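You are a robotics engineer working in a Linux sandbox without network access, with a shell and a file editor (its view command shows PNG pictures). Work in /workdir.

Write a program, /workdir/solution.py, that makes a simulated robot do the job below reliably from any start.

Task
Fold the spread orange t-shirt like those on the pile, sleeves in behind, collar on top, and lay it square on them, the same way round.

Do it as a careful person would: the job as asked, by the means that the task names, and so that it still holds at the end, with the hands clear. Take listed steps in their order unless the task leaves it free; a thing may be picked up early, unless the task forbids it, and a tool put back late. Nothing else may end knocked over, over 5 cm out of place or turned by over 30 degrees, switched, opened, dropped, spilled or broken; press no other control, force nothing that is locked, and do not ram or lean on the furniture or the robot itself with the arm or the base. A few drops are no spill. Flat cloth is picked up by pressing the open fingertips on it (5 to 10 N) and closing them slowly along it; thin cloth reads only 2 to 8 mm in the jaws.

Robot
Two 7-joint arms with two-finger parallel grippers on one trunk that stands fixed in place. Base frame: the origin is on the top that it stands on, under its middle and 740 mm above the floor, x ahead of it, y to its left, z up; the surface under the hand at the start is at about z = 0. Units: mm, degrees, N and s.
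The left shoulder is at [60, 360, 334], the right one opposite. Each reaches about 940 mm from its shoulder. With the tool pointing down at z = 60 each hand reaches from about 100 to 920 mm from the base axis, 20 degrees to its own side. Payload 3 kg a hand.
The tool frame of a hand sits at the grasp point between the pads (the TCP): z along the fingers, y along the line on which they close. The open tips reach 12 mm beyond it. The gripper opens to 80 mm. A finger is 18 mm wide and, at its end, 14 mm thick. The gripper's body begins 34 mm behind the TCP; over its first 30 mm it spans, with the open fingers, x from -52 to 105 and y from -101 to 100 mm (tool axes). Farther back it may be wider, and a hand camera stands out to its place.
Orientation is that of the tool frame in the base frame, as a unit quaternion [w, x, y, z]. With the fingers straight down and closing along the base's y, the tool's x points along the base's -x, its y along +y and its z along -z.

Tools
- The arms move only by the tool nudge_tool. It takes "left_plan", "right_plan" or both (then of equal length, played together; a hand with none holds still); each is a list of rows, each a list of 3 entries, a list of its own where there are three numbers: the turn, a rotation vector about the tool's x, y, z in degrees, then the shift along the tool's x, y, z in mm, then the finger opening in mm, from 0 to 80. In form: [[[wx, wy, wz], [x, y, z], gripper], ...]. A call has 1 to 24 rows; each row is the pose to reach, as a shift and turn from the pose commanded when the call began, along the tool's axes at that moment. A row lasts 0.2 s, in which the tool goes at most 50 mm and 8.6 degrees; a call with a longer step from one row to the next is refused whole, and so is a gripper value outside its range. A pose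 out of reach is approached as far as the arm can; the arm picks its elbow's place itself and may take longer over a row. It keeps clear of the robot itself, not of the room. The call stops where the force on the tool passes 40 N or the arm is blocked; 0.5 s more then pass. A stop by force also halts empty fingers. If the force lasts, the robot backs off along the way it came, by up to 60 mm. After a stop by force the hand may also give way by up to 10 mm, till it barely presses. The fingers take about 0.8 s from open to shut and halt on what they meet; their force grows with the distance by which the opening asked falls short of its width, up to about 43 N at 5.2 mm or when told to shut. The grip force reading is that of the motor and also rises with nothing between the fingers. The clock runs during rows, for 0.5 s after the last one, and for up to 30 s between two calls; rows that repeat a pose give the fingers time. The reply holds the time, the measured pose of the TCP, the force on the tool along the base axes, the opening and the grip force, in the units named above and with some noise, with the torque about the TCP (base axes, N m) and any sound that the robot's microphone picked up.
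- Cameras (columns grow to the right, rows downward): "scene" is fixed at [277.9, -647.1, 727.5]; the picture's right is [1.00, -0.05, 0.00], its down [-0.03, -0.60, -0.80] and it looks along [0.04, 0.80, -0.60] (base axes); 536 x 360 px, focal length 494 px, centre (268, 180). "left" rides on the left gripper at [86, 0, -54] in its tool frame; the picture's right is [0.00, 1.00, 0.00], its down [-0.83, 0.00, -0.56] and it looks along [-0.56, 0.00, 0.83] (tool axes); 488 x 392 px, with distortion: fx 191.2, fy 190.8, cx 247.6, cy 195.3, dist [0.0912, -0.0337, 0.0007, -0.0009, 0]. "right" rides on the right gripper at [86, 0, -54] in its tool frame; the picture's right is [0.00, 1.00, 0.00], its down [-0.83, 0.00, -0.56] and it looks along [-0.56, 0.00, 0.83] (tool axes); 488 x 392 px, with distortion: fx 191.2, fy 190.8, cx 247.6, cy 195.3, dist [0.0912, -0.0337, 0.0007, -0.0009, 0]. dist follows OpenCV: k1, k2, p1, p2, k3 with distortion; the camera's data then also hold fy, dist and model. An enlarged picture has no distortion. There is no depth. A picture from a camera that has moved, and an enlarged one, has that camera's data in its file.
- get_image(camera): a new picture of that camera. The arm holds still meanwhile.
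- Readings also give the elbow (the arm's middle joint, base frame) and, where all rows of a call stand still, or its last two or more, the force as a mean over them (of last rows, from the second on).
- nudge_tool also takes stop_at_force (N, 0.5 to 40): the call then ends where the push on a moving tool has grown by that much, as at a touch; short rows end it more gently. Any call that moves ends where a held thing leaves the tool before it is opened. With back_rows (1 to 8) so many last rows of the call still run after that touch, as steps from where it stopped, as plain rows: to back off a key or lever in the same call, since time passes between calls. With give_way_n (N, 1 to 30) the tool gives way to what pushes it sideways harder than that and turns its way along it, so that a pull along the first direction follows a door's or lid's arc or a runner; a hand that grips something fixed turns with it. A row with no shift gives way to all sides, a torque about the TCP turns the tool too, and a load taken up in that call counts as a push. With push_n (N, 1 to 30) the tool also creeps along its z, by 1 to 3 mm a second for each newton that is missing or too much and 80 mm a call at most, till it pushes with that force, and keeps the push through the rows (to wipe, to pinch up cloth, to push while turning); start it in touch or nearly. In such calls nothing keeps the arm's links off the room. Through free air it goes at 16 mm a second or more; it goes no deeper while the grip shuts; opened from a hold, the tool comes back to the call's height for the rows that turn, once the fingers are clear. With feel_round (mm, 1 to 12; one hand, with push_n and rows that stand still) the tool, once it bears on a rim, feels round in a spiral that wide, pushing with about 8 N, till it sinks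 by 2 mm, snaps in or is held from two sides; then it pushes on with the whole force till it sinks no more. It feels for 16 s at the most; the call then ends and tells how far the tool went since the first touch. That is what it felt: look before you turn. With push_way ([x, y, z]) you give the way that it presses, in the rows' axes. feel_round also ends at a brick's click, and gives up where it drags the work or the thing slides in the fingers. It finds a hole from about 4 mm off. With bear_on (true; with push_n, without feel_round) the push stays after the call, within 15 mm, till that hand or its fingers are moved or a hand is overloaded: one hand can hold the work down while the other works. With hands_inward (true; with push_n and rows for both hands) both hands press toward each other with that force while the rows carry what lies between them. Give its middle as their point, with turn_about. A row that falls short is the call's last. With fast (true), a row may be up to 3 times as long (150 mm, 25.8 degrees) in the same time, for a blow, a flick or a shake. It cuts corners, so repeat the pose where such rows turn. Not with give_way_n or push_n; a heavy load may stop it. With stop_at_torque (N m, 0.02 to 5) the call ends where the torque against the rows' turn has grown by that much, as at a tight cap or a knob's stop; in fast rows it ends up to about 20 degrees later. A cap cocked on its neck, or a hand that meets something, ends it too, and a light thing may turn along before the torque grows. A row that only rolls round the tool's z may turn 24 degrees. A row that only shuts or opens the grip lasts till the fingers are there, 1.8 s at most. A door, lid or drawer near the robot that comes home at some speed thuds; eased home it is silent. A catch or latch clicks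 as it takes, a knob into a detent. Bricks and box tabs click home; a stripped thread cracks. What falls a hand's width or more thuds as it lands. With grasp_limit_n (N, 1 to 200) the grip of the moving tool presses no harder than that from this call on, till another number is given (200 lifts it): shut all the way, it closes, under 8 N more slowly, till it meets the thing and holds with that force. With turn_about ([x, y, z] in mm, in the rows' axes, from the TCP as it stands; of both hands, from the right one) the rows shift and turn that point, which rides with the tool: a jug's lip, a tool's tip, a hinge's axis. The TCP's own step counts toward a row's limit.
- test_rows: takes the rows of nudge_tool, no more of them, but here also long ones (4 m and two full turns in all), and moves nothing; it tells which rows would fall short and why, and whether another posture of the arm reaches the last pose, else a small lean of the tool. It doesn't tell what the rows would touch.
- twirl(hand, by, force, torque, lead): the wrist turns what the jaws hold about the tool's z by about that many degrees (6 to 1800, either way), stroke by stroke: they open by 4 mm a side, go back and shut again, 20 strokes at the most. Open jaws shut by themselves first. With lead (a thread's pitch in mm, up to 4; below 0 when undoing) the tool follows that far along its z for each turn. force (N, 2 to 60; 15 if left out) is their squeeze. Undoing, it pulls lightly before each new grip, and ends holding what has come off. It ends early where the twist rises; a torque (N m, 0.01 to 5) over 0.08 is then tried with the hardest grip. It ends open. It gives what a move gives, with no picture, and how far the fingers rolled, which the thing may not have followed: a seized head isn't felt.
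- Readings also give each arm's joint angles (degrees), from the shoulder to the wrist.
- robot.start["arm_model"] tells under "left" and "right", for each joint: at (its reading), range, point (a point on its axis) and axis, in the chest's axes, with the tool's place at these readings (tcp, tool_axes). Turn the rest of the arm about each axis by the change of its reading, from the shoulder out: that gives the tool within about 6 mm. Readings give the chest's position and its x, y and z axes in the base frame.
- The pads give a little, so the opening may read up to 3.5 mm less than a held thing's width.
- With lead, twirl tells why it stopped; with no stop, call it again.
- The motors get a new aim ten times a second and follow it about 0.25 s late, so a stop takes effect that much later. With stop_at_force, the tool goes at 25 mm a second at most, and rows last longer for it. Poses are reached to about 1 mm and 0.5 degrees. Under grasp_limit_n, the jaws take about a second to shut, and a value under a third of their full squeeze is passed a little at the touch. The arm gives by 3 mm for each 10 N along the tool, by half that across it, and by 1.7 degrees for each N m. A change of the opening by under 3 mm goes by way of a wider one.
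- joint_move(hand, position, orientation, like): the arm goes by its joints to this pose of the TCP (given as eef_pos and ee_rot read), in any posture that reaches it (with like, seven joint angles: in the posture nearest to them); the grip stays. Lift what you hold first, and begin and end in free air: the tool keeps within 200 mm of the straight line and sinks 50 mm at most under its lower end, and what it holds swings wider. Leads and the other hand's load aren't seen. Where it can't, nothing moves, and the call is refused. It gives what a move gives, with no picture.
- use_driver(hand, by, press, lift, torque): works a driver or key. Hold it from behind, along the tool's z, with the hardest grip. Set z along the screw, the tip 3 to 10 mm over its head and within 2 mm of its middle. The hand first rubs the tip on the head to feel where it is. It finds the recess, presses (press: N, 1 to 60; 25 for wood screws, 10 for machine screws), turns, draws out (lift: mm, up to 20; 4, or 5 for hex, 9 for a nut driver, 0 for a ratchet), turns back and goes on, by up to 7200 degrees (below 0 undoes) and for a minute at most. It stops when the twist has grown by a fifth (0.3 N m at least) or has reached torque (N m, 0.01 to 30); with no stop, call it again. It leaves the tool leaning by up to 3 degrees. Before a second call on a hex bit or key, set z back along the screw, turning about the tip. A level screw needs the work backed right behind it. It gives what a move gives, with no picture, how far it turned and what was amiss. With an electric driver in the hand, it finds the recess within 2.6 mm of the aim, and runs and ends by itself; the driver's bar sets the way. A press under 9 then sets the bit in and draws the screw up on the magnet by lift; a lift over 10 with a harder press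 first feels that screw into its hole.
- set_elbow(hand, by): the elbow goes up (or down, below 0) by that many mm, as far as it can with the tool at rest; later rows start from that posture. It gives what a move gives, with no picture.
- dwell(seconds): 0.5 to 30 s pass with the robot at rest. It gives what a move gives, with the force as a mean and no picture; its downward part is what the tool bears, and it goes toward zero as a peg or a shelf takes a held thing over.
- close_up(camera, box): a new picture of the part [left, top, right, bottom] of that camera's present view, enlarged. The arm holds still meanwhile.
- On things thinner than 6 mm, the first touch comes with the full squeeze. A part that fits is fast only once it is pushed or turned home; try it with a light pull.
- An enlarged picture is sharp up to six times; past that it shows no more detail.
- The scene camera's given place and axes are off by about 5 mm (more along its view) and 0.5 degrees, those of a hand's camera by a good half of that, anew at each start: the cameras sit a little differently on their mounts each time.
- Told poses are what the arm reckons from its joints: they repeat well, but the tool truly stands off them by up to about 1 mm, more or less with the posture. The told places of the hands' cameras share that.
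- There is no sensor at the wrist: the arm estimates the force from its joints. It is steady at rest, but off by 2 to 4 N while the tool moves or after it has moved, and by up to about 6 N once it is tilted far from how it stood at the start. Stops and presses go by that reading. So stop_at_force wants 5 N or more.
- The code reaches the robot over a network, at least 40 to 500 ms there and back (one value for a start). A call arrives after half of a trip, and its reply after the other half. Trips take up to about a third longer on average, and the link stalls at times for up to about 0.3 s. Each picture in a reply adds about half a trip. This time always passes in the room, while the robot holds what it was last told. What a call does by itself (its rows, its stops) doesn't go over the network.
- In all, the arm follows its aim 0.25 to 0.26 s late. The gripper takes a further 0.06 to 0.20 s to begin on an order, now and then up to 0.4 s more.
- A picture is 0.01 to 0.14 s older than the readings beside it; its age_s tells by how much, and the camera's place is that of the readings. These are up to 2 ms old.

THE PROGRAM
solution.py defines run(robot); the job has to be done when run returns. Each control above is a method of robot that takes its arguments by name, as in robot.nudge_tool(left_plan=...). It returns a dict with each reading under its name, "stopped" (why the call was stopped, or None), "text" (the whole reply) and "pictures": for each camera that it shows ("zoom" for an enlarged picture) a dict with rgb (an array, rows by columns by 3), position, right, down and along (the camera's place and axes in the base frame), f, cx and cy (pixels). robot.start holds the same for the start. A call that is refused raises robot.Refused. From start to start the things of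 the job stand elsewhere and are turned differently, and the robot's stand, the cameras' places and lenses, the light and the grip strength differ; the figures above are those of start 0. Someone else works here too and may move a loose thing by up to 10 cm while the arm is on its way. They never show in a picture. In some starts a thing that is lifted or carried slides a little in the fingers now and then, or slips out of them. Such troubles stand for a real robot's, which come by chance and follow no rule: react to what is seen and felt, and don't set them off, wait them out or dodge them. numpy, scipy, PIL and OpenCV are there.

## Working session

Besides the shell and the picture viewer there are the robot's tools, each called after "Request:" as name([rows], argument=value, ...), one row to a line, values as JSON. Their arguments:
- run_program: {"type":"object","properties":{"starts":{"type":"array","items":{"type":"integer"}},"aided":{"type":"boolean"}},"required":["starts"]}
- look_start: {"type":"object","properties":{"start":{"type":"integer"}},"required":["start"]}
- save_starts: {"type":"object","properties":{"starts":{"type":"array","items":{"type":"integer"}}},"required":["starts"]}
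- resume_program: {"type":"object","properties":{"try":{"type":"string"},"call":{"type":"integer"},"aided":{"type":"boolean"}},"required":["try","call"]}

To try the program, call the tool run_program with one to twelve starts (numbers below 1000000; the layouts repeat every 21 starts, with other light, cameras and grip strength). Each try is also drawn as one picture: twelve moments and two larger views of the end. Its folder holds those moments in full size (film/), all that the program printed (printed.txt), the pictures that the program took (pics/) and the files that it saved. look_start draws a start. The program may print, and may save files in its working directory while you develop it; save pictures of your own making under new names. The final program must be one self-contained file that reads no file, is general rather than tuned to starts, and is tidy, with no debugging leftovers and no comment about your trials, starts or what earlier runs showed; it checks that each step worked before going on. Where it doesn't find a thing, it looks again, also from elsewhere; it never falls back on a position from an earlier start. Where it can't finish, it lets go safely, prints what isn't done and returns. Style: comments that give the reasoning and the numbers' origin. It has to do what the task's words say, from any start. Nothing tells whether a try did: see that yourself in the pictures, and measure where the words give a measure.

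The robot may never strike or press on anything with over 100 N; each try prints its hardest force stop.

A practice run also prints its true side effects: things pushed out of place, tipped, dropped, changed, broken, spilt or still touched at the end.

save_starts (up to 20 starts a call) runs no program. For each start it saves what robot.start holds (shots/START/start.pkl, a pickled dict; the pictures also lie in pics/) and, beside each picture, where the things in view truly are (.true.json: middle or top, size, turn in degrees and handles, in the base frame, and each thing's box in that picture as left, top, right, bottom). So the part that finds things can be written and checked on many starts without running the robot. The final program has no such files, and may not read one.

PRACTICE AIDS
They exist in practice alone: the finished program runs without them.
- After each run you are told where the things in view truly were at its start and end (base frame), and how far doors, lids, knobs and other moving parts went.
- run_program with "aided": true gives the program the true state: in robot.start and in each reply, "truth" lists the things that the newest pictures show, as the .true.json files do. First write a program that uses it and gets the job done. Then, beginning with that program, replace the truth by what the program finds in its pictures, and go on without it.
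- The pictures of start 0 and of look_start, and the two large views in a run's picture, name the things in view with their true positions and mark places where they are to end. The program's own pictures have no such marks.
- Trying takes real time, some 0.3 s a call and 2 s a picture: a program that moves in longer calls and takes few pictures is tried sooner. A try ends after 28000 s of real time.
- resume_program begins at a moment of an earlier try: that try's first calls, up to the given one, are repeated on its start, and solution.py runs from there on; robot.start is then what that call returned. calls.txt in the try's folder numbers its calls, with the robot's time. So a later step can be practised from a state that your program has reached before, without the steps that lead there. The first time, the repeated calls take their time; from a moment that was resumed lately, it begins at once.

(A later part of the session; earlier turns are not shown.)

View /workdir/dev/scenes0.png

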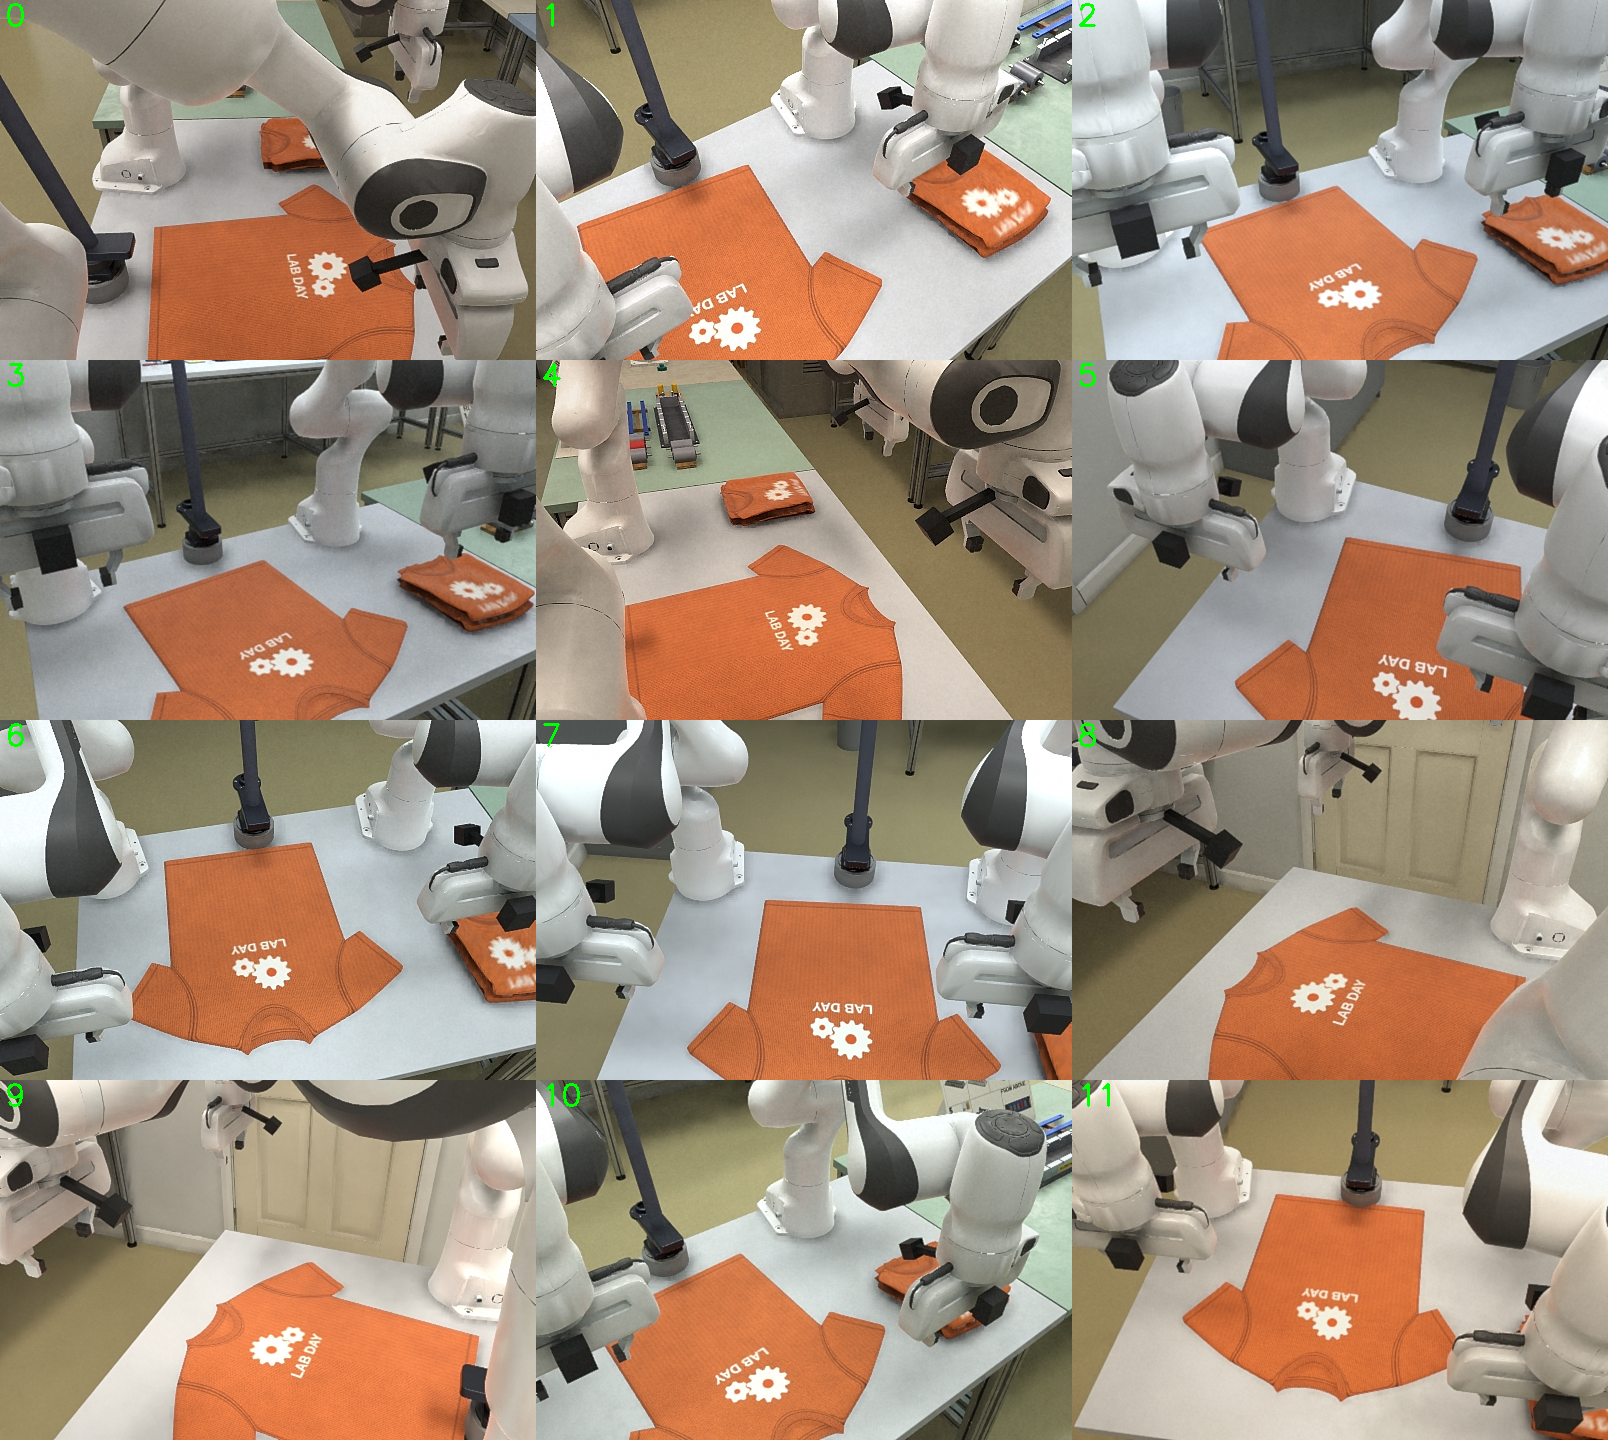

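View /workdir/dev/scenes1.png

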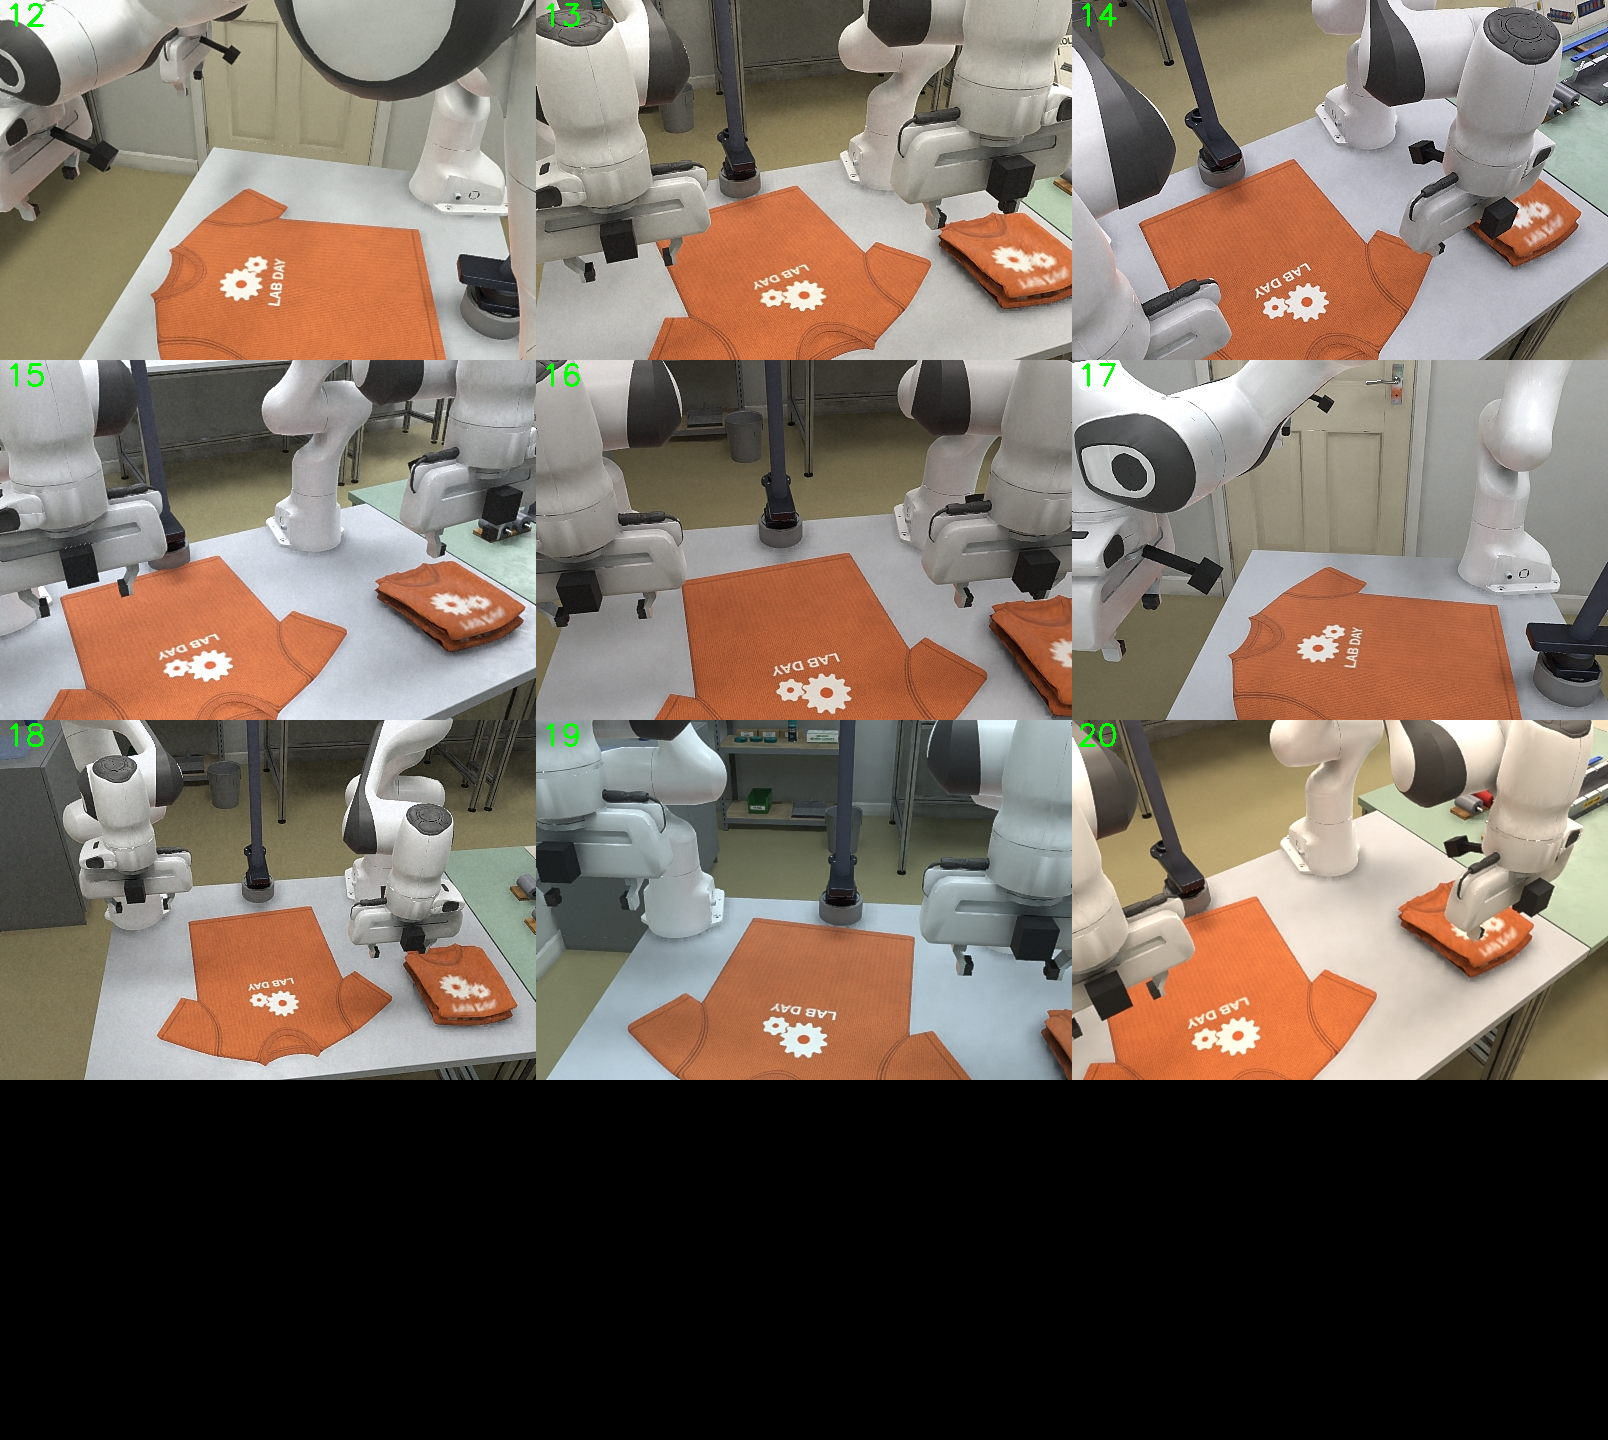

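```bash
cd /workdir; cat > dev/lib0.py <<'E'
import time
import numpy as np, cv2
from scipy.spatial.transform import Rotation as Rot, Slerp

HANDS=('left','right')
DOWN=Rot.from_quat([0,1,0,0])
def down(yaw=0,tilt=0,roll=0):
    # yaw about base z, tilt about tool y, roll about tool x
    return Rot.from_euler('z',yaw,degrees=True)*DOWN*Rot.from_euler('y',tilt,degrees=True)*Rot.from_euler('x',roll,degrees=True)
def q2R(q): return Rot.from_quat([q[1],q[2],q[3],q[0]])
def R2q(R):
    q=R.as_quat(); return [float(q[3]),float(q[0]),float(q[1]),float(q[2])]

class Bot:
    def __init__(s,robot):
        s.r=robot; s.last=robot.start; s.g={h:float(np.clip(robot.start[h+'_width'],0,80)) for h in HANDS}
        for h in HANDS:
            if s.g[h]<12: s.g[h]=0.
        s.t0=time.time(); s.n=0
    def pos(s,h): return np.array(s.last[h+'_eef_pos'],float)
    def rot(s,h): return q2R(s.last[h+'_ee_rot'])
    def log(s,tag):
        l=s.last
        print(f"[{s.n}] {tag} t={l['t']} real={time.time()-s.t0:.0f} stop={l['stopped']}",*[f"| {h[0]} {l[h+'_eef_pos']} F{l[h+'_contact_force']} w{l[h+'_width']} g{l[h+'_grasp_force']}" for h in HANDS],flush=True)
    def rows(s,paths,tag='',**kw):
        # paths: hand -> list of (p,R,g) absolute
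        n=len(next(iter(paths.values())))
        k=-(-n//24); size=-(-n//k)
        for i in range(0,n,size):
            a={}
            for h,path in paths.items():
                p0,R0=s.pos(h),s.rot(h)
                a[h+'_plan']=[[(R0.inv()*R).as_rotvec(degrees=True).tolist(),R0.inv().apply(np.asarray(p,float)-p0).tolist(),float(g)] for p,R,g in path[i:i+size]]
                s.g[h]=path[i:i+size][-1][2]
            s.last=s.r.nudge_tool(**a,**kw); s.n+=1; s.log(tag)
            if s.last['stopped']: break
        return s.last
    def go(s,*ways,step=40,turn=7.5,tag='',**kw):
        # ways: dicts hand -> (p,R,g); None keeps
        hs=[h for h in HANDS if any(h in w for w in ways)]
        cur={h:(s.pos(h),s.rot(h),s.g[h]) for h in hs}
        paths={h:[] for h in hs}
        for w in ways:
            tg={}
            for h in hs:
                t=w.get(h,(None,None,None))
                tg[h]=tuple(c if v is None else v for c,v in zip(cur[h],t))
            st=w.get('step',step)
            n=max([1]+[int(np.ceil(max(np.linalg.norm(np.asarray(tg[h][0])-cur[h][0])/st,np.degrees((cur[h][1].inv()*tg[h][1]).magnitude())/turn))) for h in hs])
            n=max(n,w.get('n',1))
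            for h in hs:
                p0,R0,g0=cur[h]; p1,R1,g1=tg[h]; p1=np.asarray(p1,float)
                rv=(R0.inv()*R1).as_rotvec()
                for i in range(1,n+1):
                    f=i/n
                    paths[h].append((p0+(p1-p0)*f,R0*Rot.from_rotvec(rv*f),g0+(g1-g0)*f if w.get('ramp') else g1))
                cur[h]=(p1,R1,g1)
        return s.rows(paths,tag=tag,**kw)
    def still(s,hs,gs,tag='',**kw):
        a={h+'_plan':[[[0,0,0],[0,0,0],float(g)] for g in gs] for h in hs}
        for h in hs: s.g[h]=gs[-1]
        s.last=s.r.nudge_tool(**a,**kw); s.n+=1; s.log(tag); return s.last
    def pic(s,cam):
        r=s.r.get_image(camera=cam); s.n+=1
        return r['pictures'][cam]
    def zoom(s,cam,box):
        r=s.r.close_up(camera=cam,box=[int(b) for b in box]); s.n+=1
        return r['pictures']['zoom']
E
cat > dev/e1.py <<'E'
def run(robot):
    b=Bot(robot)
    print(robot.start.get('truth'))
    T=[t for t in robot.start['truth'] if 'own_corners' in t][0]
    c=np.array(T['own_corners'])[:,:2]; hem=(c[0]+c[1])/2; nk=np.array(T['neck'][:2])
    u=(nk-hem)/np.linalg.norm(nk-hem); v=np.array([-u[1],u[0]]); yaw=np.degrees(np.arctan2(u[1],u[0]))
    P=lambda a,l,z: np.r_[hem+a*u+l*v,z]
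    r=b.go({'left':([400,330,450],down(0,-15),80),'right':([380,-100,480],down(0,-15),80)},tag='look')
    print(r['text']); print(r['pictures'].keys())
    b.pic('left'); b.log('pic'); b.pic('right'); b.log('pic')
    b.go({'left':(P(450,110,60),down(yaw),50),'right':(P(450,-110,60),down(yaw),50)},{'left':(P(450,110,22),None,None),'right':(P(450,-110,22),None,None)},tag='over')
    r=b.still(HANDS,[50]*5,push_n=7,tag='press'); print(r['text'])
    r=b.still(HANDS,list(np.linspace(45,0,10))+[0,0],push_n=7,tag='close'); print(r['text'])
    b.pic('left'); b.pic('scene')
    b.go({'left':(P(430,110,150),None,None),'right':(P(430,-110,150),None,None)},tag='lift')
    b.pic('left'); b.pic('scene')
    b.go({'left':(P(300,110,400),None,None),'right':(P(300,-110,400),None,None)},{'left':(P(350,110,560),None,None),'right':(P(350,-110,560),None,None)},tag='lift')
    b.pic('left'); b.pic('scene')
    b.go({'left':(P(500,110,500),None,None),'right':(P(500,-110,500),None,None)},tag='lift')
    b.go({'left':(P(400,110,350),None,None),'right':(P(400,-110,350),None,None)},{'left':(P(150,110,20),None,None),'right':(P(150,-110,20),None,None)},tag='lay')
    b.pic('scene')
    b.still(HANDS,[50]*4,tag='open')
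    b.go({'left':(P(150,110,150),None,None),'right':(P(150,-110,150),None,None)},{'left':([400,330,450],down(0,-15),80),'right':([380,-100,480],down(0,-15),80)},tag='look')
    b.pic('right'); b.pic('scene')
E
cat dev/lib0.py dev/e1.py > solution.py
```

```text
(no output)
```

Request:
run_program(starts=[18], aided=true)

```text
start 18: the program ran to its end; ended at 48 s after 21 calls; force stops 0; side effects: none; picture: runs/004_start18/film.png
truly, at the start (base frame, mm): spread orange t-shirt middle [361.0, -11.0, 2.0], its own corners (two of the hem, then the upper outer ends) [[88.0, 150.0, 2.0], [116.0, -213.0, 3.0], [509.0, -275.0, 3.0], [466.0, 272.0, 2.0]], the middle of its top edge [584.0, 6.0, 2.0], 100% lying open; folded orange t-shirt middle [437.0, 446.0, 31.0], turned 91.0 degrees; folded orange t-shirt middle [440.0, 442.0, 10.0], turned 89.0 degrees
truly, at the end (base frame, mm): spread orange t-shirt middle [345.0, 6.0, 9.0], its own corners (two of the hem, then the upper outer ends) [[516.0, 181.0, 2.0], [559.0, -102.0, 2.0], [365.0, -174.0, 6.0], [320.0, 129.0, 21.0]], the middle of its top edge [285.0, -11.0, 9.0], 61% lying open; folded orange t-shirt middle [437.0, 446.0, 31.0], turned 91.0 degrees
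 277.0, 551.1]
right_eef_pos: [558.7, -105.6, 14.3]
right_ee_rot: [-0.001, -0.036, 0.999, 0.001]
right_contact_force: [-0.3, 0.0, 5.8]
right_mean force: [-0.75, -1.09, 3.17]
right_torque: [0.18, 0.15, -0.05]
right_width: 49.9
right_grasp_force: 0.1
right_joint angles: [25.6, 35.2, 1.2, 122.4, -1.6, 22.5, 24.0]
right_elbow: [283.9, -251.0, 544.9]
left joints allow a turn about the tool's z of: [280.0, -110.0]
right joints allow a turn about the tool's z of: [130.0, -270.0]
chest position: [-0.1, -0.0, 334.0]
chest axes: [[1.0, 0.0, 0.0003], [0.0, 1.0, 0.0], [-0.0003, 0.0, 1.0]]
[6] close t=20.1 real=101 stop=None | l [543.4, 113.6, 14.8] F[0.6, -5.4, 7.0] w3.5 g41.5 | r [558.7, -103.3, 14.2] F[-1.4, 4.0, 7.8] w6.6 g15.3
t: 20.1
left_eef_pos: [543.4, 113.6, 14.8]
left_ee_rot: [0.002, -0.039, 0.999, -0.002]
left_contact_force: [0.6, -5.4, 7.0]
left_mean force: [0.97, -4.8, 7.03]
left_torque: [-0.11, 0.08, 0.07]
left_width: 3.5
left_grasp_force: 41.5
left_joint angles: [17.2, 33.8, 8.3, 126.0, -12.9, 20.6, 40.7]
left_elbow: [289.2, 277.0, 551.1]
right_eef_pos: [558.7, -103.3, 14.2]
right_ee_rot: [0.001, -0.036, 0.999, 0.004]
right_contact_force: [-1.4, 4.0, 7.8]
right_mean force: [-0.81, 3.89, 7.03]
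right_torque: [0.16, -0.06, -0.1]
right_width: 6.6
right_grasp_force: 15.3
right_joint angles: [25.5, 35.2, 1.5, 122.4, -1.3, 22.2, 23.8]
right_elbow: [283.9, -251.0, 544.9]
left joints allow a turn about the tool's z of: [280.0, -110.0]
right joints allow a turn about the tool's z of: [130.0, -270.0]
chest position: [-0.1, -0.0, 334.0]
chest axes: [[1.0, 0.0, 0.0002], [0.0, 1.0, 0.0], [-0.0002, 0.0, 1.0]]
[9] lift t=22.9 real=123 stop=None | l [521.1, 110.9, 146.8] F[2.4, -6.1, -0.9] w3.5 g41.2 | r [538.8, -107.8, 145.9] F[0.9, 4.9, -0.2] w6.6 g14.0
[12] lift t=27.6 real=150 stop=None | l [443.3, 103.1, 559.0] F[1.8, -3.7, 0.2] w3.5 g40.5 | r [460.0, -111.6, 560.2] F[-1.0, 3.7, -0.4] w6.6 g14.7
[15] lift t=30.6 real=168 stop=None | l [591.6, 116.1, 501.3] F[1.6, -7.3, -1.0] w3.5 g41.0 | r [609.3, -101.8, 500.8] F[-0.7, 4.0, 0.3] w6.6 g14.3
[16] lay t=34.6 real=193 stop=None | l [245.1, 92.9, 21.4] F[2.6, -9.5, 3.7] w3.5 g41.5 | r [263.7, -132.4, 20.5] F[0.0, 6.1, 5.8] w6.6 g15.5
[18] open t=42.6 real=250 stop=None | l [245.3, 90.7, 22.9] F[0.0, -0.5, 1.2] w49.5 g0.1 | r [263.1, -130.8, 21.7] F[0.3, -2.0, 2.1] w50.4 g0.0
[19] look t=46.6 real=259 stop=None | l [401.5, 329.3, 448.6] F[0.7, -2.2, 0.1] w79.6 g0.1 | r [382.0, -99.0, 475.6] F[-1.3, 0.4, 0.8] w80.1 g0.1
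```

View /workdir/runs/004_start18/film.png

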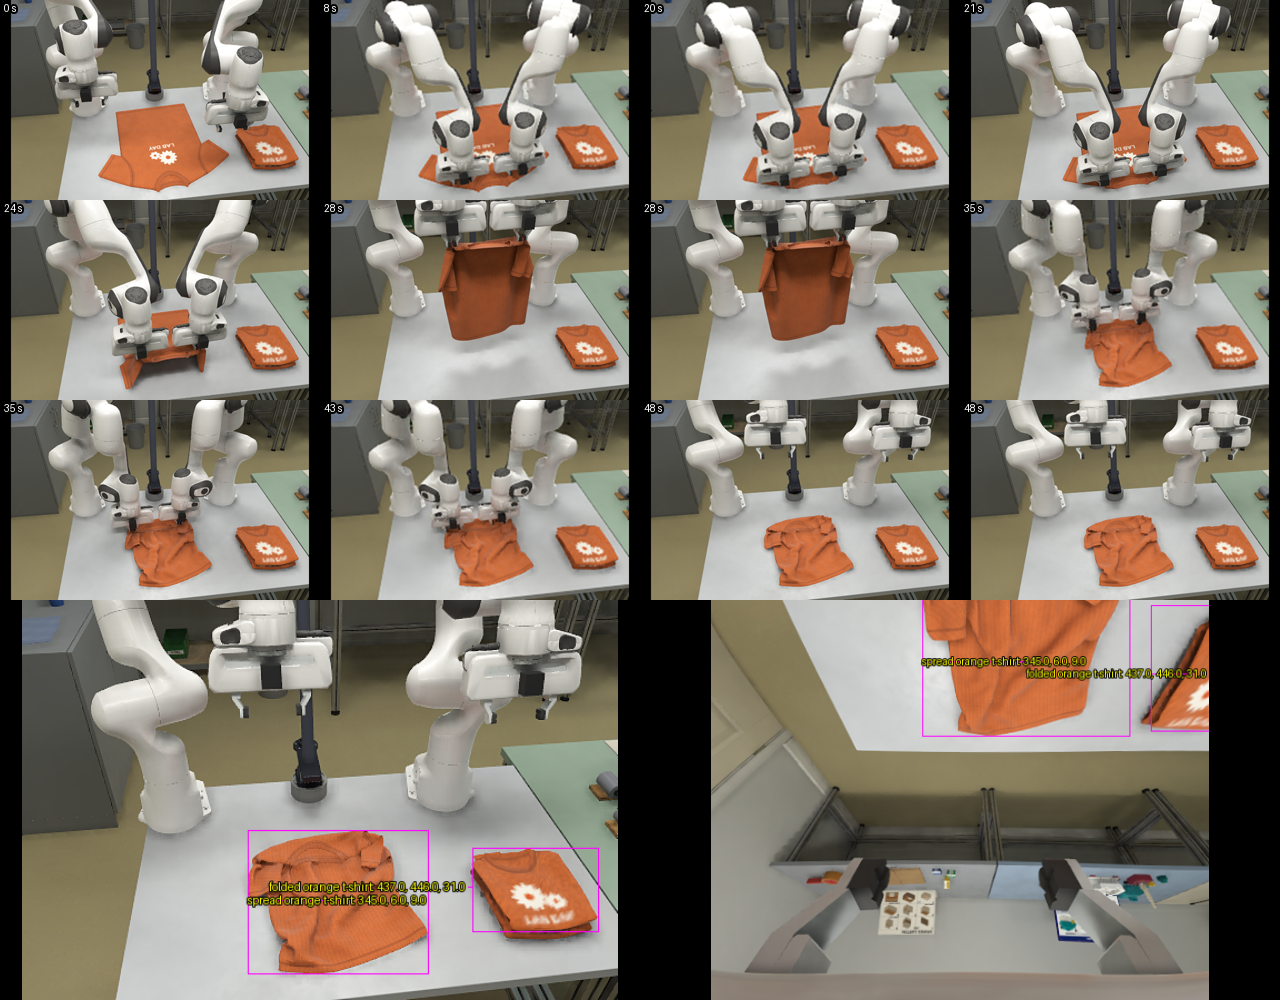

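```bash
cd /workdir/runs/004_start18; ls -R . | head -80; cat calls.txt | cut -c1-200; grep '^\[' printed.txt | cut -c1-250; sed -n 1,30p printed.txt | cut -c1-300
```

```text
.:
calls.txt
film
film.png
pics
printed.txt
solution.py

./film:
00_0s.png
01_8s.png
02_20s.png
03_21s.png
04_24s.png
05_28s.png
06_28s.png
07_35s.png
08_35s.png
09_43s.png
10_48s.png
11_48s.png

./pics:
000_left.json
000_left.png
000_right.json
000_right.png
000_scene.json
000_scene.png
002_left.json
002_left.png
003_right.json
003_right.png
009_left.json
009_left.png
010_scene.json
010_scene.png
012_left.json
012_left.png
013_scene.json
013_scene.png
015_left.json
015_left.png
016_scene.json
016_scene.png
020_scene.json
020_scene.png
024_right.json
024_right.png
025_scene.json
025_scene.png
1 2.9 s nudge_tool
2 3.2 s get_image
3 4.0 s get_image
4 8.4 s nudge_tool
5 10.2 s nudge_tool
6 20.1 s nudge_tool
7 20.5 s get_image
8 21.1 s get_image
9 22.9 s nudge_tool
10 23.3 s get_image
11 23.9 s get_image
12 27.6 s nudge_tool
13 28.0 s get_image
14 28.5 s get_image
15 30.6 s nudge_tool
16 34.6 s nudge_tool
17 35.0 s get_image
18 42.6 s nudge_tool
19 46.6 s nudge_tool
20 47.0 s get_image
21 47.5 s get_image
[{'name': 'spread orange t-shirt', 'centre': [361.0, -11.0, 2.0], 'corners': [[466.0, 272.0, 2.0], [88.0, 150.0, 2.0], [116.0, -213.0, 3.0], [509.0, -275.0, 3.0]], 'top_z': 8.0, 'own_corners': [[88.0, 150.0, 2.0], [116.0, -213.0, 3.0], [509.0, -275.0
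[1] look t=2.9 real=2 stop=None | l [401.0, 329.7, 449.7] F[1.0, -1.4, -0.4] w80.1 g0.1 | r [379.7, -100.3, 479.6] F[-0.6, -0.1, 0.2] w80.1 g0.0
[2] pic t=2.9 real=4 stop=None | l [401.0, 329.7, 449.7] F[1.0, -1.4, -0.4] w80.1 g0.1 | r [379.7, -100.3, 479.6] F[-0.6, -0.1, 0.2] w80.1 g0.0
[3] pic t=2.9 real=5 stop=None | l [401.0, 329.7, 449.7] F[1.0, -1.4, -0.4] w80.1 g0.1 | r [379.7, -100.3, 479.6] F[-0.6, -0.1, 0.2] w80.1 g0.0
[4] over t=8.4 real=10 stop=None | l [542.5, 116.4, 21.1] F[0.0, 0.3, 0.7] w49.9 g0.0 | r [557.6, -105.9, 22.8] F[-0.2, -0.5, 0.5] w49.9 g0.1
[5] press t=10.2 real=19 stop=None | l [543.7, 116.0, 14.6] F[-1.0, 1.0, 9.2] w49.9 g0.0 | r [558.7, -105.6, 14.3] F[-0.3, 0.0, 5.8] w49.9 g0.1
[6] close t=20.1 real=101 stop=None | l [543.4, 113.6, 14.8] F[0.6, -5.4, 7.0] w3.5 g41.5 | r [558.7, -103.3, 14.2] F[-1.4, 4.0, 7.8] w6.6 g15.3
[9] lift t=22.9 real=123 stop=None | l [521.1, 110.9, 146.8] F[2.4, -6.1, -0.9] w3.5 g41.2 | r [538.8, -107.8, 145.9] F[0.9, 4.9, -0.2] w6.6 g14.0
[12] lift t=27.6 real=150 stop=None | l [443.3, 103.1, 559.0] F[1.8, -3.7, 0.2] w3.5 g40.5 | r [460.0, -111.6, 560.2] F[-1.0, 3.7, -0.4] w6.6 g14.7
[15] lift t=30.6 real=168 stop=None | l [591.6, 116.1, 501.3] F[1.6, -7.3, -1.0] w3.5 g41.0 | r [609.3, -101.8, 500.8] F[-0.7, 4.0, 0.3] w6.6 g14.3
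[16] lay t=34.6 real=193 stop=None | l [245.1, 92.9, 21.4] F[2.6, -9.5, 3.7] w3.5 g41.5 | r [263.7, -132.4, 20.5] F[0.0, 6.1, 5.8] w6.6 g15.5
[18] open t=42.6 real=250 stop=None | l [245.3, 90.7, 22.9] F[0.0, -0.5, 1.2] w49.5 g0.1 | r [263.1, -130.8, 21.7] F[0.3, -2.0, 2.1] w50.4 g0.0
[19] look t=46.6 real=259 stop=None | l [401.5, 329.3, 448.6] F[0.7, -2.2, 0.1] w79.6 g0.1 | r [382.0, -99.0, 475.6] F[-1.3, 0.4, 0.8] w80.1 g0.1
[{'name': 'spread orange t-shirt', 'centre': [361.0, -11.0, 2.0], 'corners': [[466.0, 272.0, 2.0], [88.0, 150.0, 2.0], [116.0, -213.0, 3.0], [509.0, -275.0, 3.0]], 'top_z': 8.0, 'own_corners': [[88.0, 150.0, 2.0], [116.0, -213.0, 3.0], [509.0, -275.0, 3.0], [466.0, 272.0, 2.0]], 'lies_open': 1.0, 'n
[1] look t=2.9 real=2 stop=None | l [401.0, 329.7, 449.7] F[1.0, -1.4, -0.4] w80.1 g0.1 | r [379.7, -100.3, 479.6] F[-0.6, -0.1, 0.2] w80.1 g0.0
t: 2.9
left_eef_pos: [401.0, 329.7, 449.7]
left_ee_rot: [0.13, 0.002, 0.992, -0.003]
left_contact_force: [1.0, -1.4, -0.4]
left_torque: [-0.13, 0.11, 0.06]
left_width: 80.1
left_grasp_force: 0.1
left_joint angles: [8.1, -49.7, -1.8, 148.1, -3.0, 66.8, 7.4]
left_elbow: [-126.0, 389.0, 601.2]
right_eef_pos: [379.7, -100.3, 479.6]
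right_ee_rot: [0.132, -0.002, 0.991, 0.0]
right_contact_force: [-0.6, -0.1, 0.2]
right_torque: [-0.02, -0.18, -0.03]
right_width: 80.1
right_grasp_force: 0.0
right_joint angles: [32.8, -34.3, 8.2, 133.1, -5.4, 69.3, 41.3]
right_elbow: [-38.8, -409.9, 640.9]
left joints allow a turn about the tool's z of: [270.0, -170.0]
right joints allow a turn about the tool's z of: [120.0, -300.0]
chest position: [0.0, -0.0, 334.0]
chest axes: [[1.0, 0.0, 0.0], [0.0, 1.0, 0.0], [0.0, 0.0, 1.0]]
dict_keys([])
[2] pic t=2.9 real=4 stop=None | l [401.0, 329.7, 449.7] F[1.0, -1.4, -0.4] w80.1 g0.1 | r [379.7, -100.3, 479.6] F[-0.6, -0.1, 0.2] w80.1 g0.0
[3] pic t=2.9 real=5 stop=None | l [401.0, 329.7, 449.7] F[1.0, -1.4, -0.4] w80.1 g0.1 | r [379.7, -100.3, 479.6] F[-0.6, -0.1, 0.2] w80.1 g0.0
[4] over t=8.4 real=10 stop=None | l [542.5, 116.4, 21.1] F[0.0, 0.3, 0.7] w49.9 g0.0 | r [557.6, -105.9, 22.8] F[-0.2, -0.5, 0.5] w49.9 g0.1
[5] press t=10.2 real=19 stop=None | l [543.7, 116.0, 14.6] F[-1.0, 1.0, 9.2] w49.9 g0.0 | r [558.7, -105.6, 14.3] F[-0.3, 0.0, 5.8] w49.9 g0.1
t: 10.2
left_eef_pos: [543.7, 116.0, 14.6]
```

```bash
cd /workdir; cat > dev/mont.py <<'E'
import sys,cv2,numpy as np
def mont(files,out,cols=3,w=536):
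    ims=[]
    for f in files:
        im=cv2.imread(f) if isinstance(f,str) else f
        im=cv2.resize(im,(w,int(im.shape[0]*w/im.shape[1])),interpolation=cv2.INTER_AREA if im.shape[1]>w else cv2.INTER_CUBIC)
        if isinstance(f,str): cv2.putText(im,f.split('/')[-1][:-4],(4,16),0,.55,(0,255,0),2)
        ims.append(im)
    h=max(i.shape[0] for i in ims)
    ims=[np.pad(i,((0,h-i.shape[0]),(0,0),(0,0))) for i in ims]
    while len(ims)%cols: ims.append(np.zeros_like(ims[0]))
    cv2.imwrite(out,np.vstack([np.hstack(ims[i:i+cols]) for i in range(0,len(ims),cols)]))
if __name__=='__main__':
    mont(sys.argv[4:],sys.argv[1],int(sys.argv[2]),int(sys.argv[3]))
E
R=runs/004_start18; python3 dev/mont.py dev/m.png 3 600 $R/pics/00[2-9]*.png $R/pics/01*.png $R/pics/02*.png $R/film/11*; python3 -c "
import cv2;print(cv2.imread('runs/004_start18/film/11_48s.png').shape)"
```

```text
(400, 640, 3)
```

View /workdir/dev/m.png

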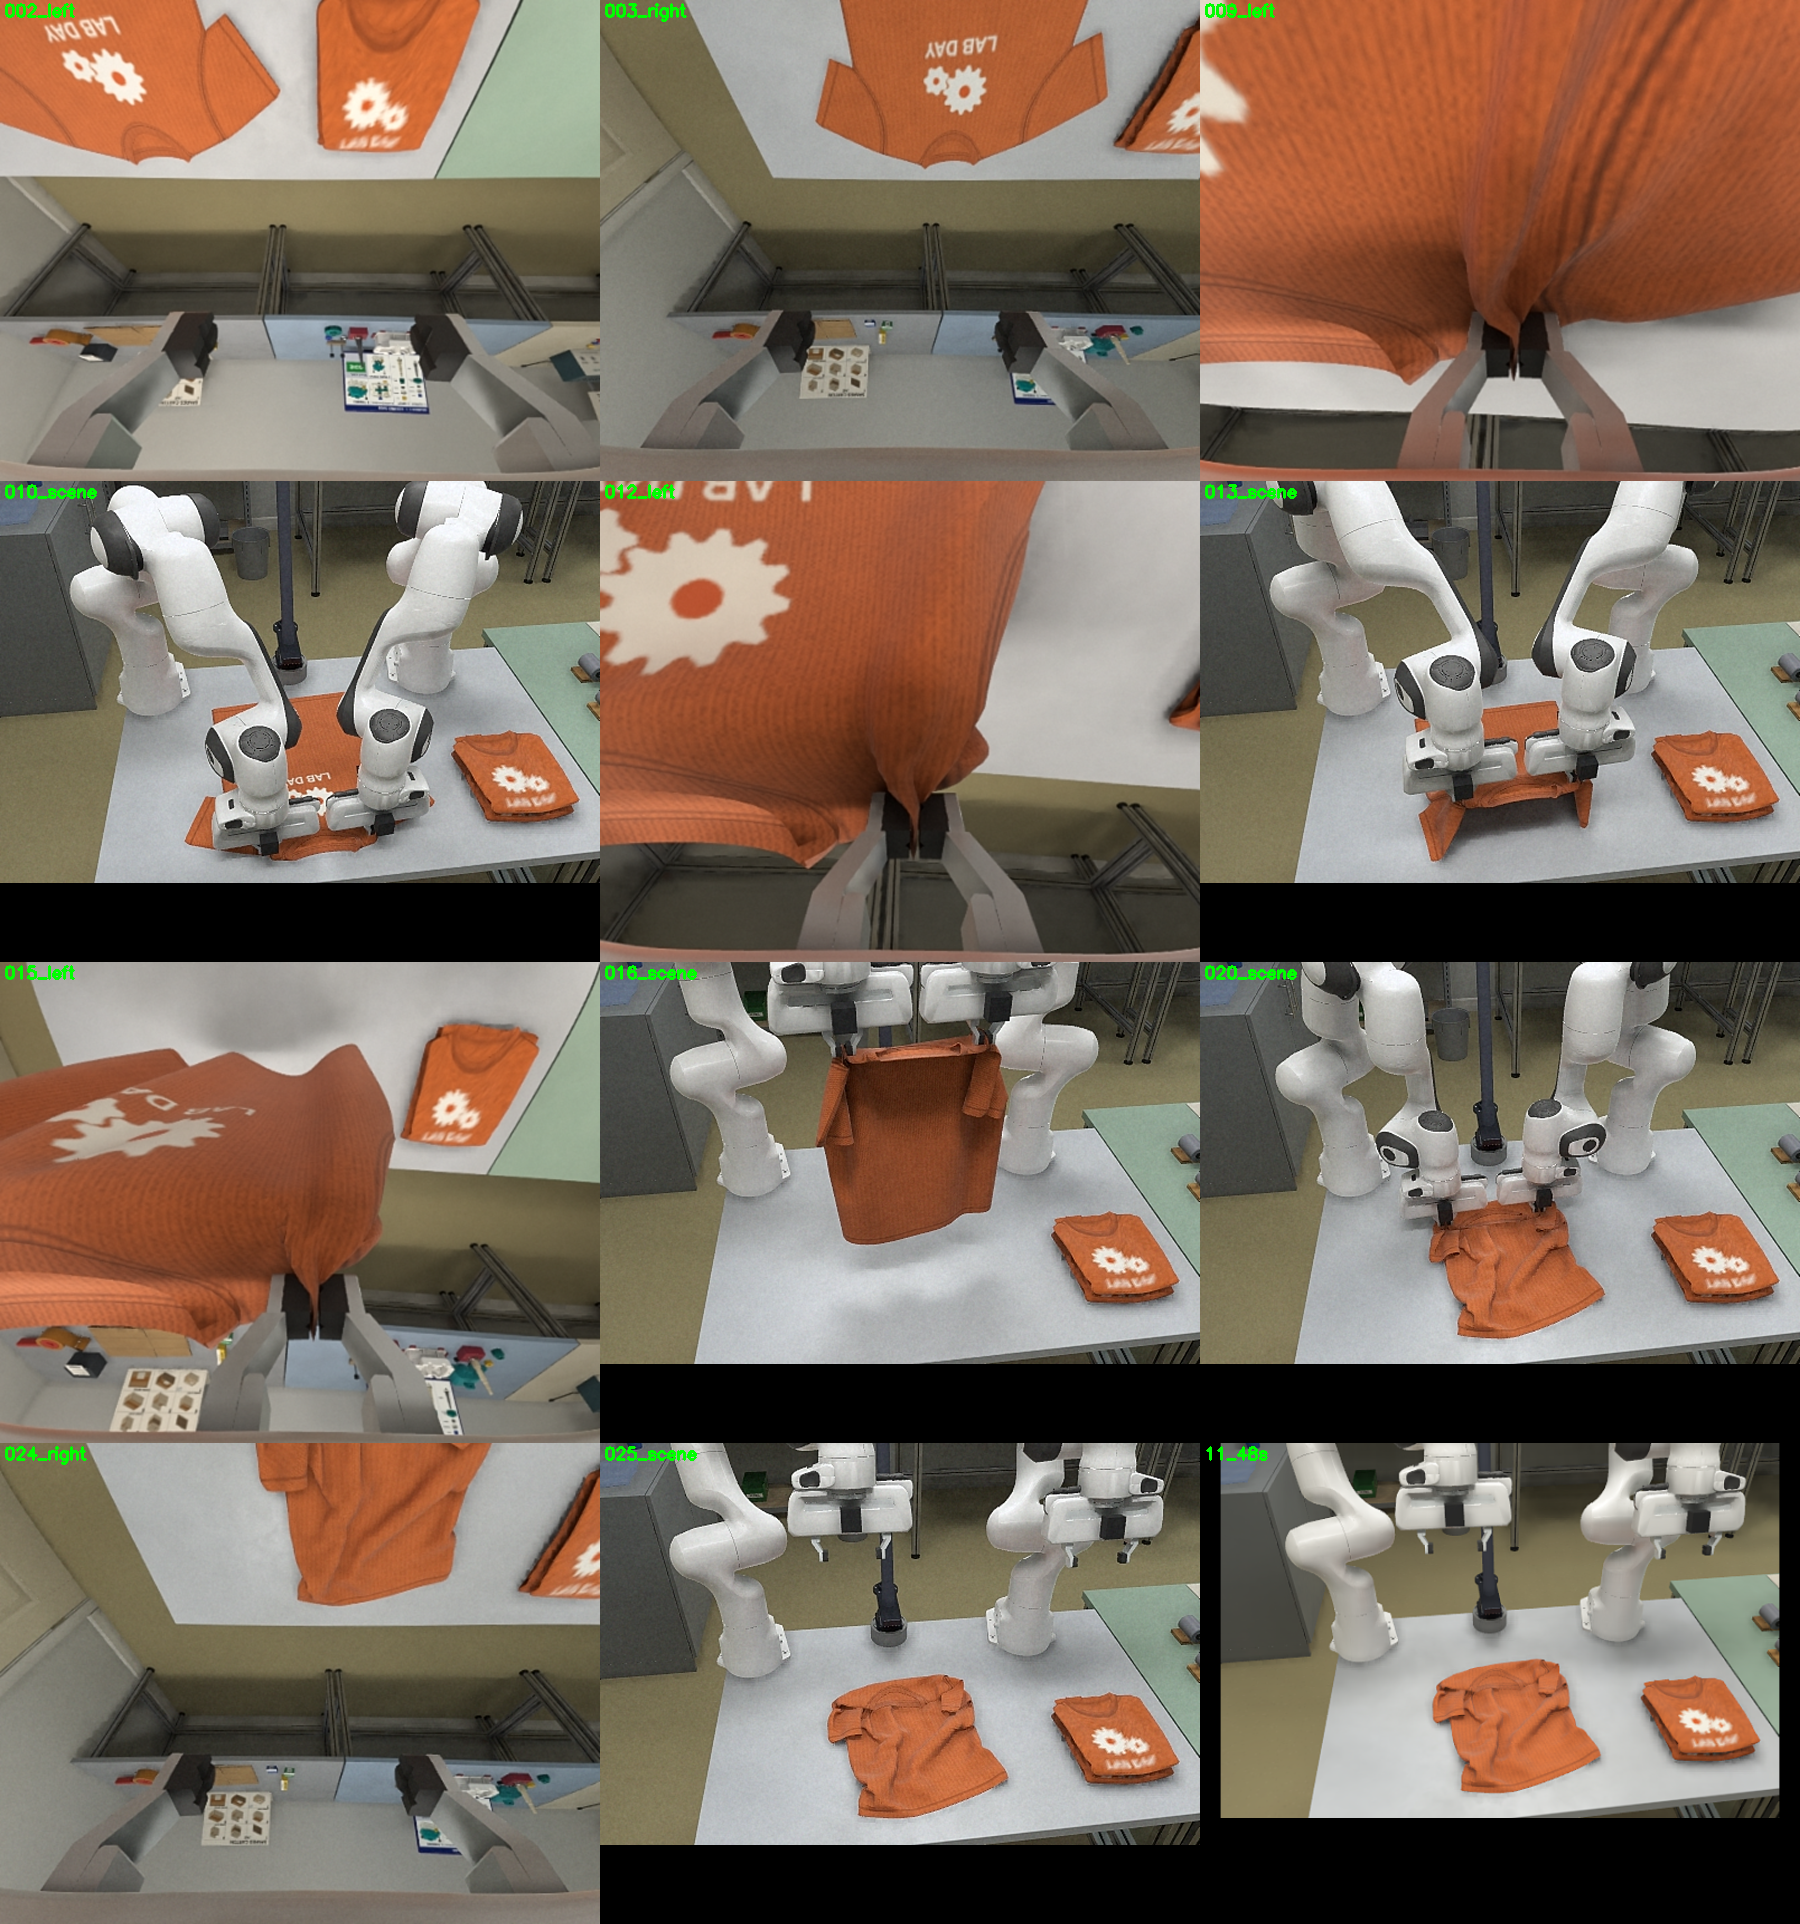

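```bash
cd /workdir; which gcc g++ cc clang rustc; cat > dev/geo.py <<'E'
import json,cv2,numpy as np
def load(path):
    c=json.load(open(path[:-4]+'.json'))
    for k in ('position','right','down','along','dist'):
        if k in c: c[k]=np.array(c[k],float)
    c['rgb']=cv2.imread(path)[:,:,::-1].copy(); return c
def project(c,P):
    d=np.asarray(P,float)-c['position']
    z=d@c['along']; x=(d@c['right'])/z; y=(d@c['down'])/z
    ok=z>1
    if c.get('dist') is not None:
        k1,k2,p1,p2,k3=c['dist']; r2=x*x+y*y; ok=ok&(r2<2.8)
        s=1+k1*r2+k2*r2*r2+k3*r2**3
        x,y=x*s+2*p1*x*y+p2*(r2+2*x*x),y*s+p1*(r2+2*y*y)+2*p2*x*y
    u=c['f']*x+c['cx']; v=c.get('fy',c['f'])*y+c['cy']
    return np.where(ok,u,-99),np.where(ok,v,-99)
def ortho(c,z=2,xr=(-150,750),yr=(-650,650),res=1.0,grid=True):
    xs=np.arange(xr[1],xr[0],-res); ys=np.arange(yr[1],yr[0],-res)
    X,Y=np.meshgrid(xs,ys,indexing='ij')
    u,v=project(c,np.dstack([X,Y,np.full_like(X,z,dtype=float)]))
    im=cv2.remap(c['rgb'],(u-.5).astype('f4'),(v-.5).astype('f4'),cv2.INTER_LINEAR)[:,:,::-1].copy()
    if grid:
        o=im.copy()
        for x in range(-200,900,100):
            r=int((xr[1]-x)/res); cv2.line(o,(0,r),(5000,r),(255,0,0),1); cv2.putText(im,str(x),(2,r-2),0,.45,(255,0,0),1);cv2.putText(o,str(x),(2,r-2),0,.45,(255,0,0),1)
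        for y in range(-700,800,100):
            r=int((yr[1]-y)/res); cv2.line(o,(r,0),(r,5000),(255,0,0),1); cv2.putText(im,str(y),(r+2,12),0,.45,(255,0,0),1);cv2.putText(o,str(y),(r+2,12),0,.45,(255,0,0),1)
        im=cv2.addWeighted(im,.65,o,.35,0)
    return im
E
cd dev; python3 - <<'E'
from geo import *
a=ortho(load('../runs/004_start18/pics/000_scene.png'))
cv2.imwrite('m.png',a)
E
```

```text
which: no gcc in (/usr/local/sbin:/usr/local/bin:/usr/sbin:/usr/bin:/sbin:/bin)
which: no g++ in (/usr/local/sbin:/usr/local/bin:/usr/sbin:/usr/bin:/sbin:/bin)
which: no cc in (/usr/local/sbin:/usr/local/bin:/usr/sbin:/usr/bin:/sbin:/bin)
which: no clang in (/usr/local/sbin:/usr/local/bin:/usr/sbin:/usr/bin:/sbin:/bin)
which: no rustc in (/usr/local/sbin:/usr/local/bin:/usr/sbin:/usr/bin:/sbin:/bin)
```

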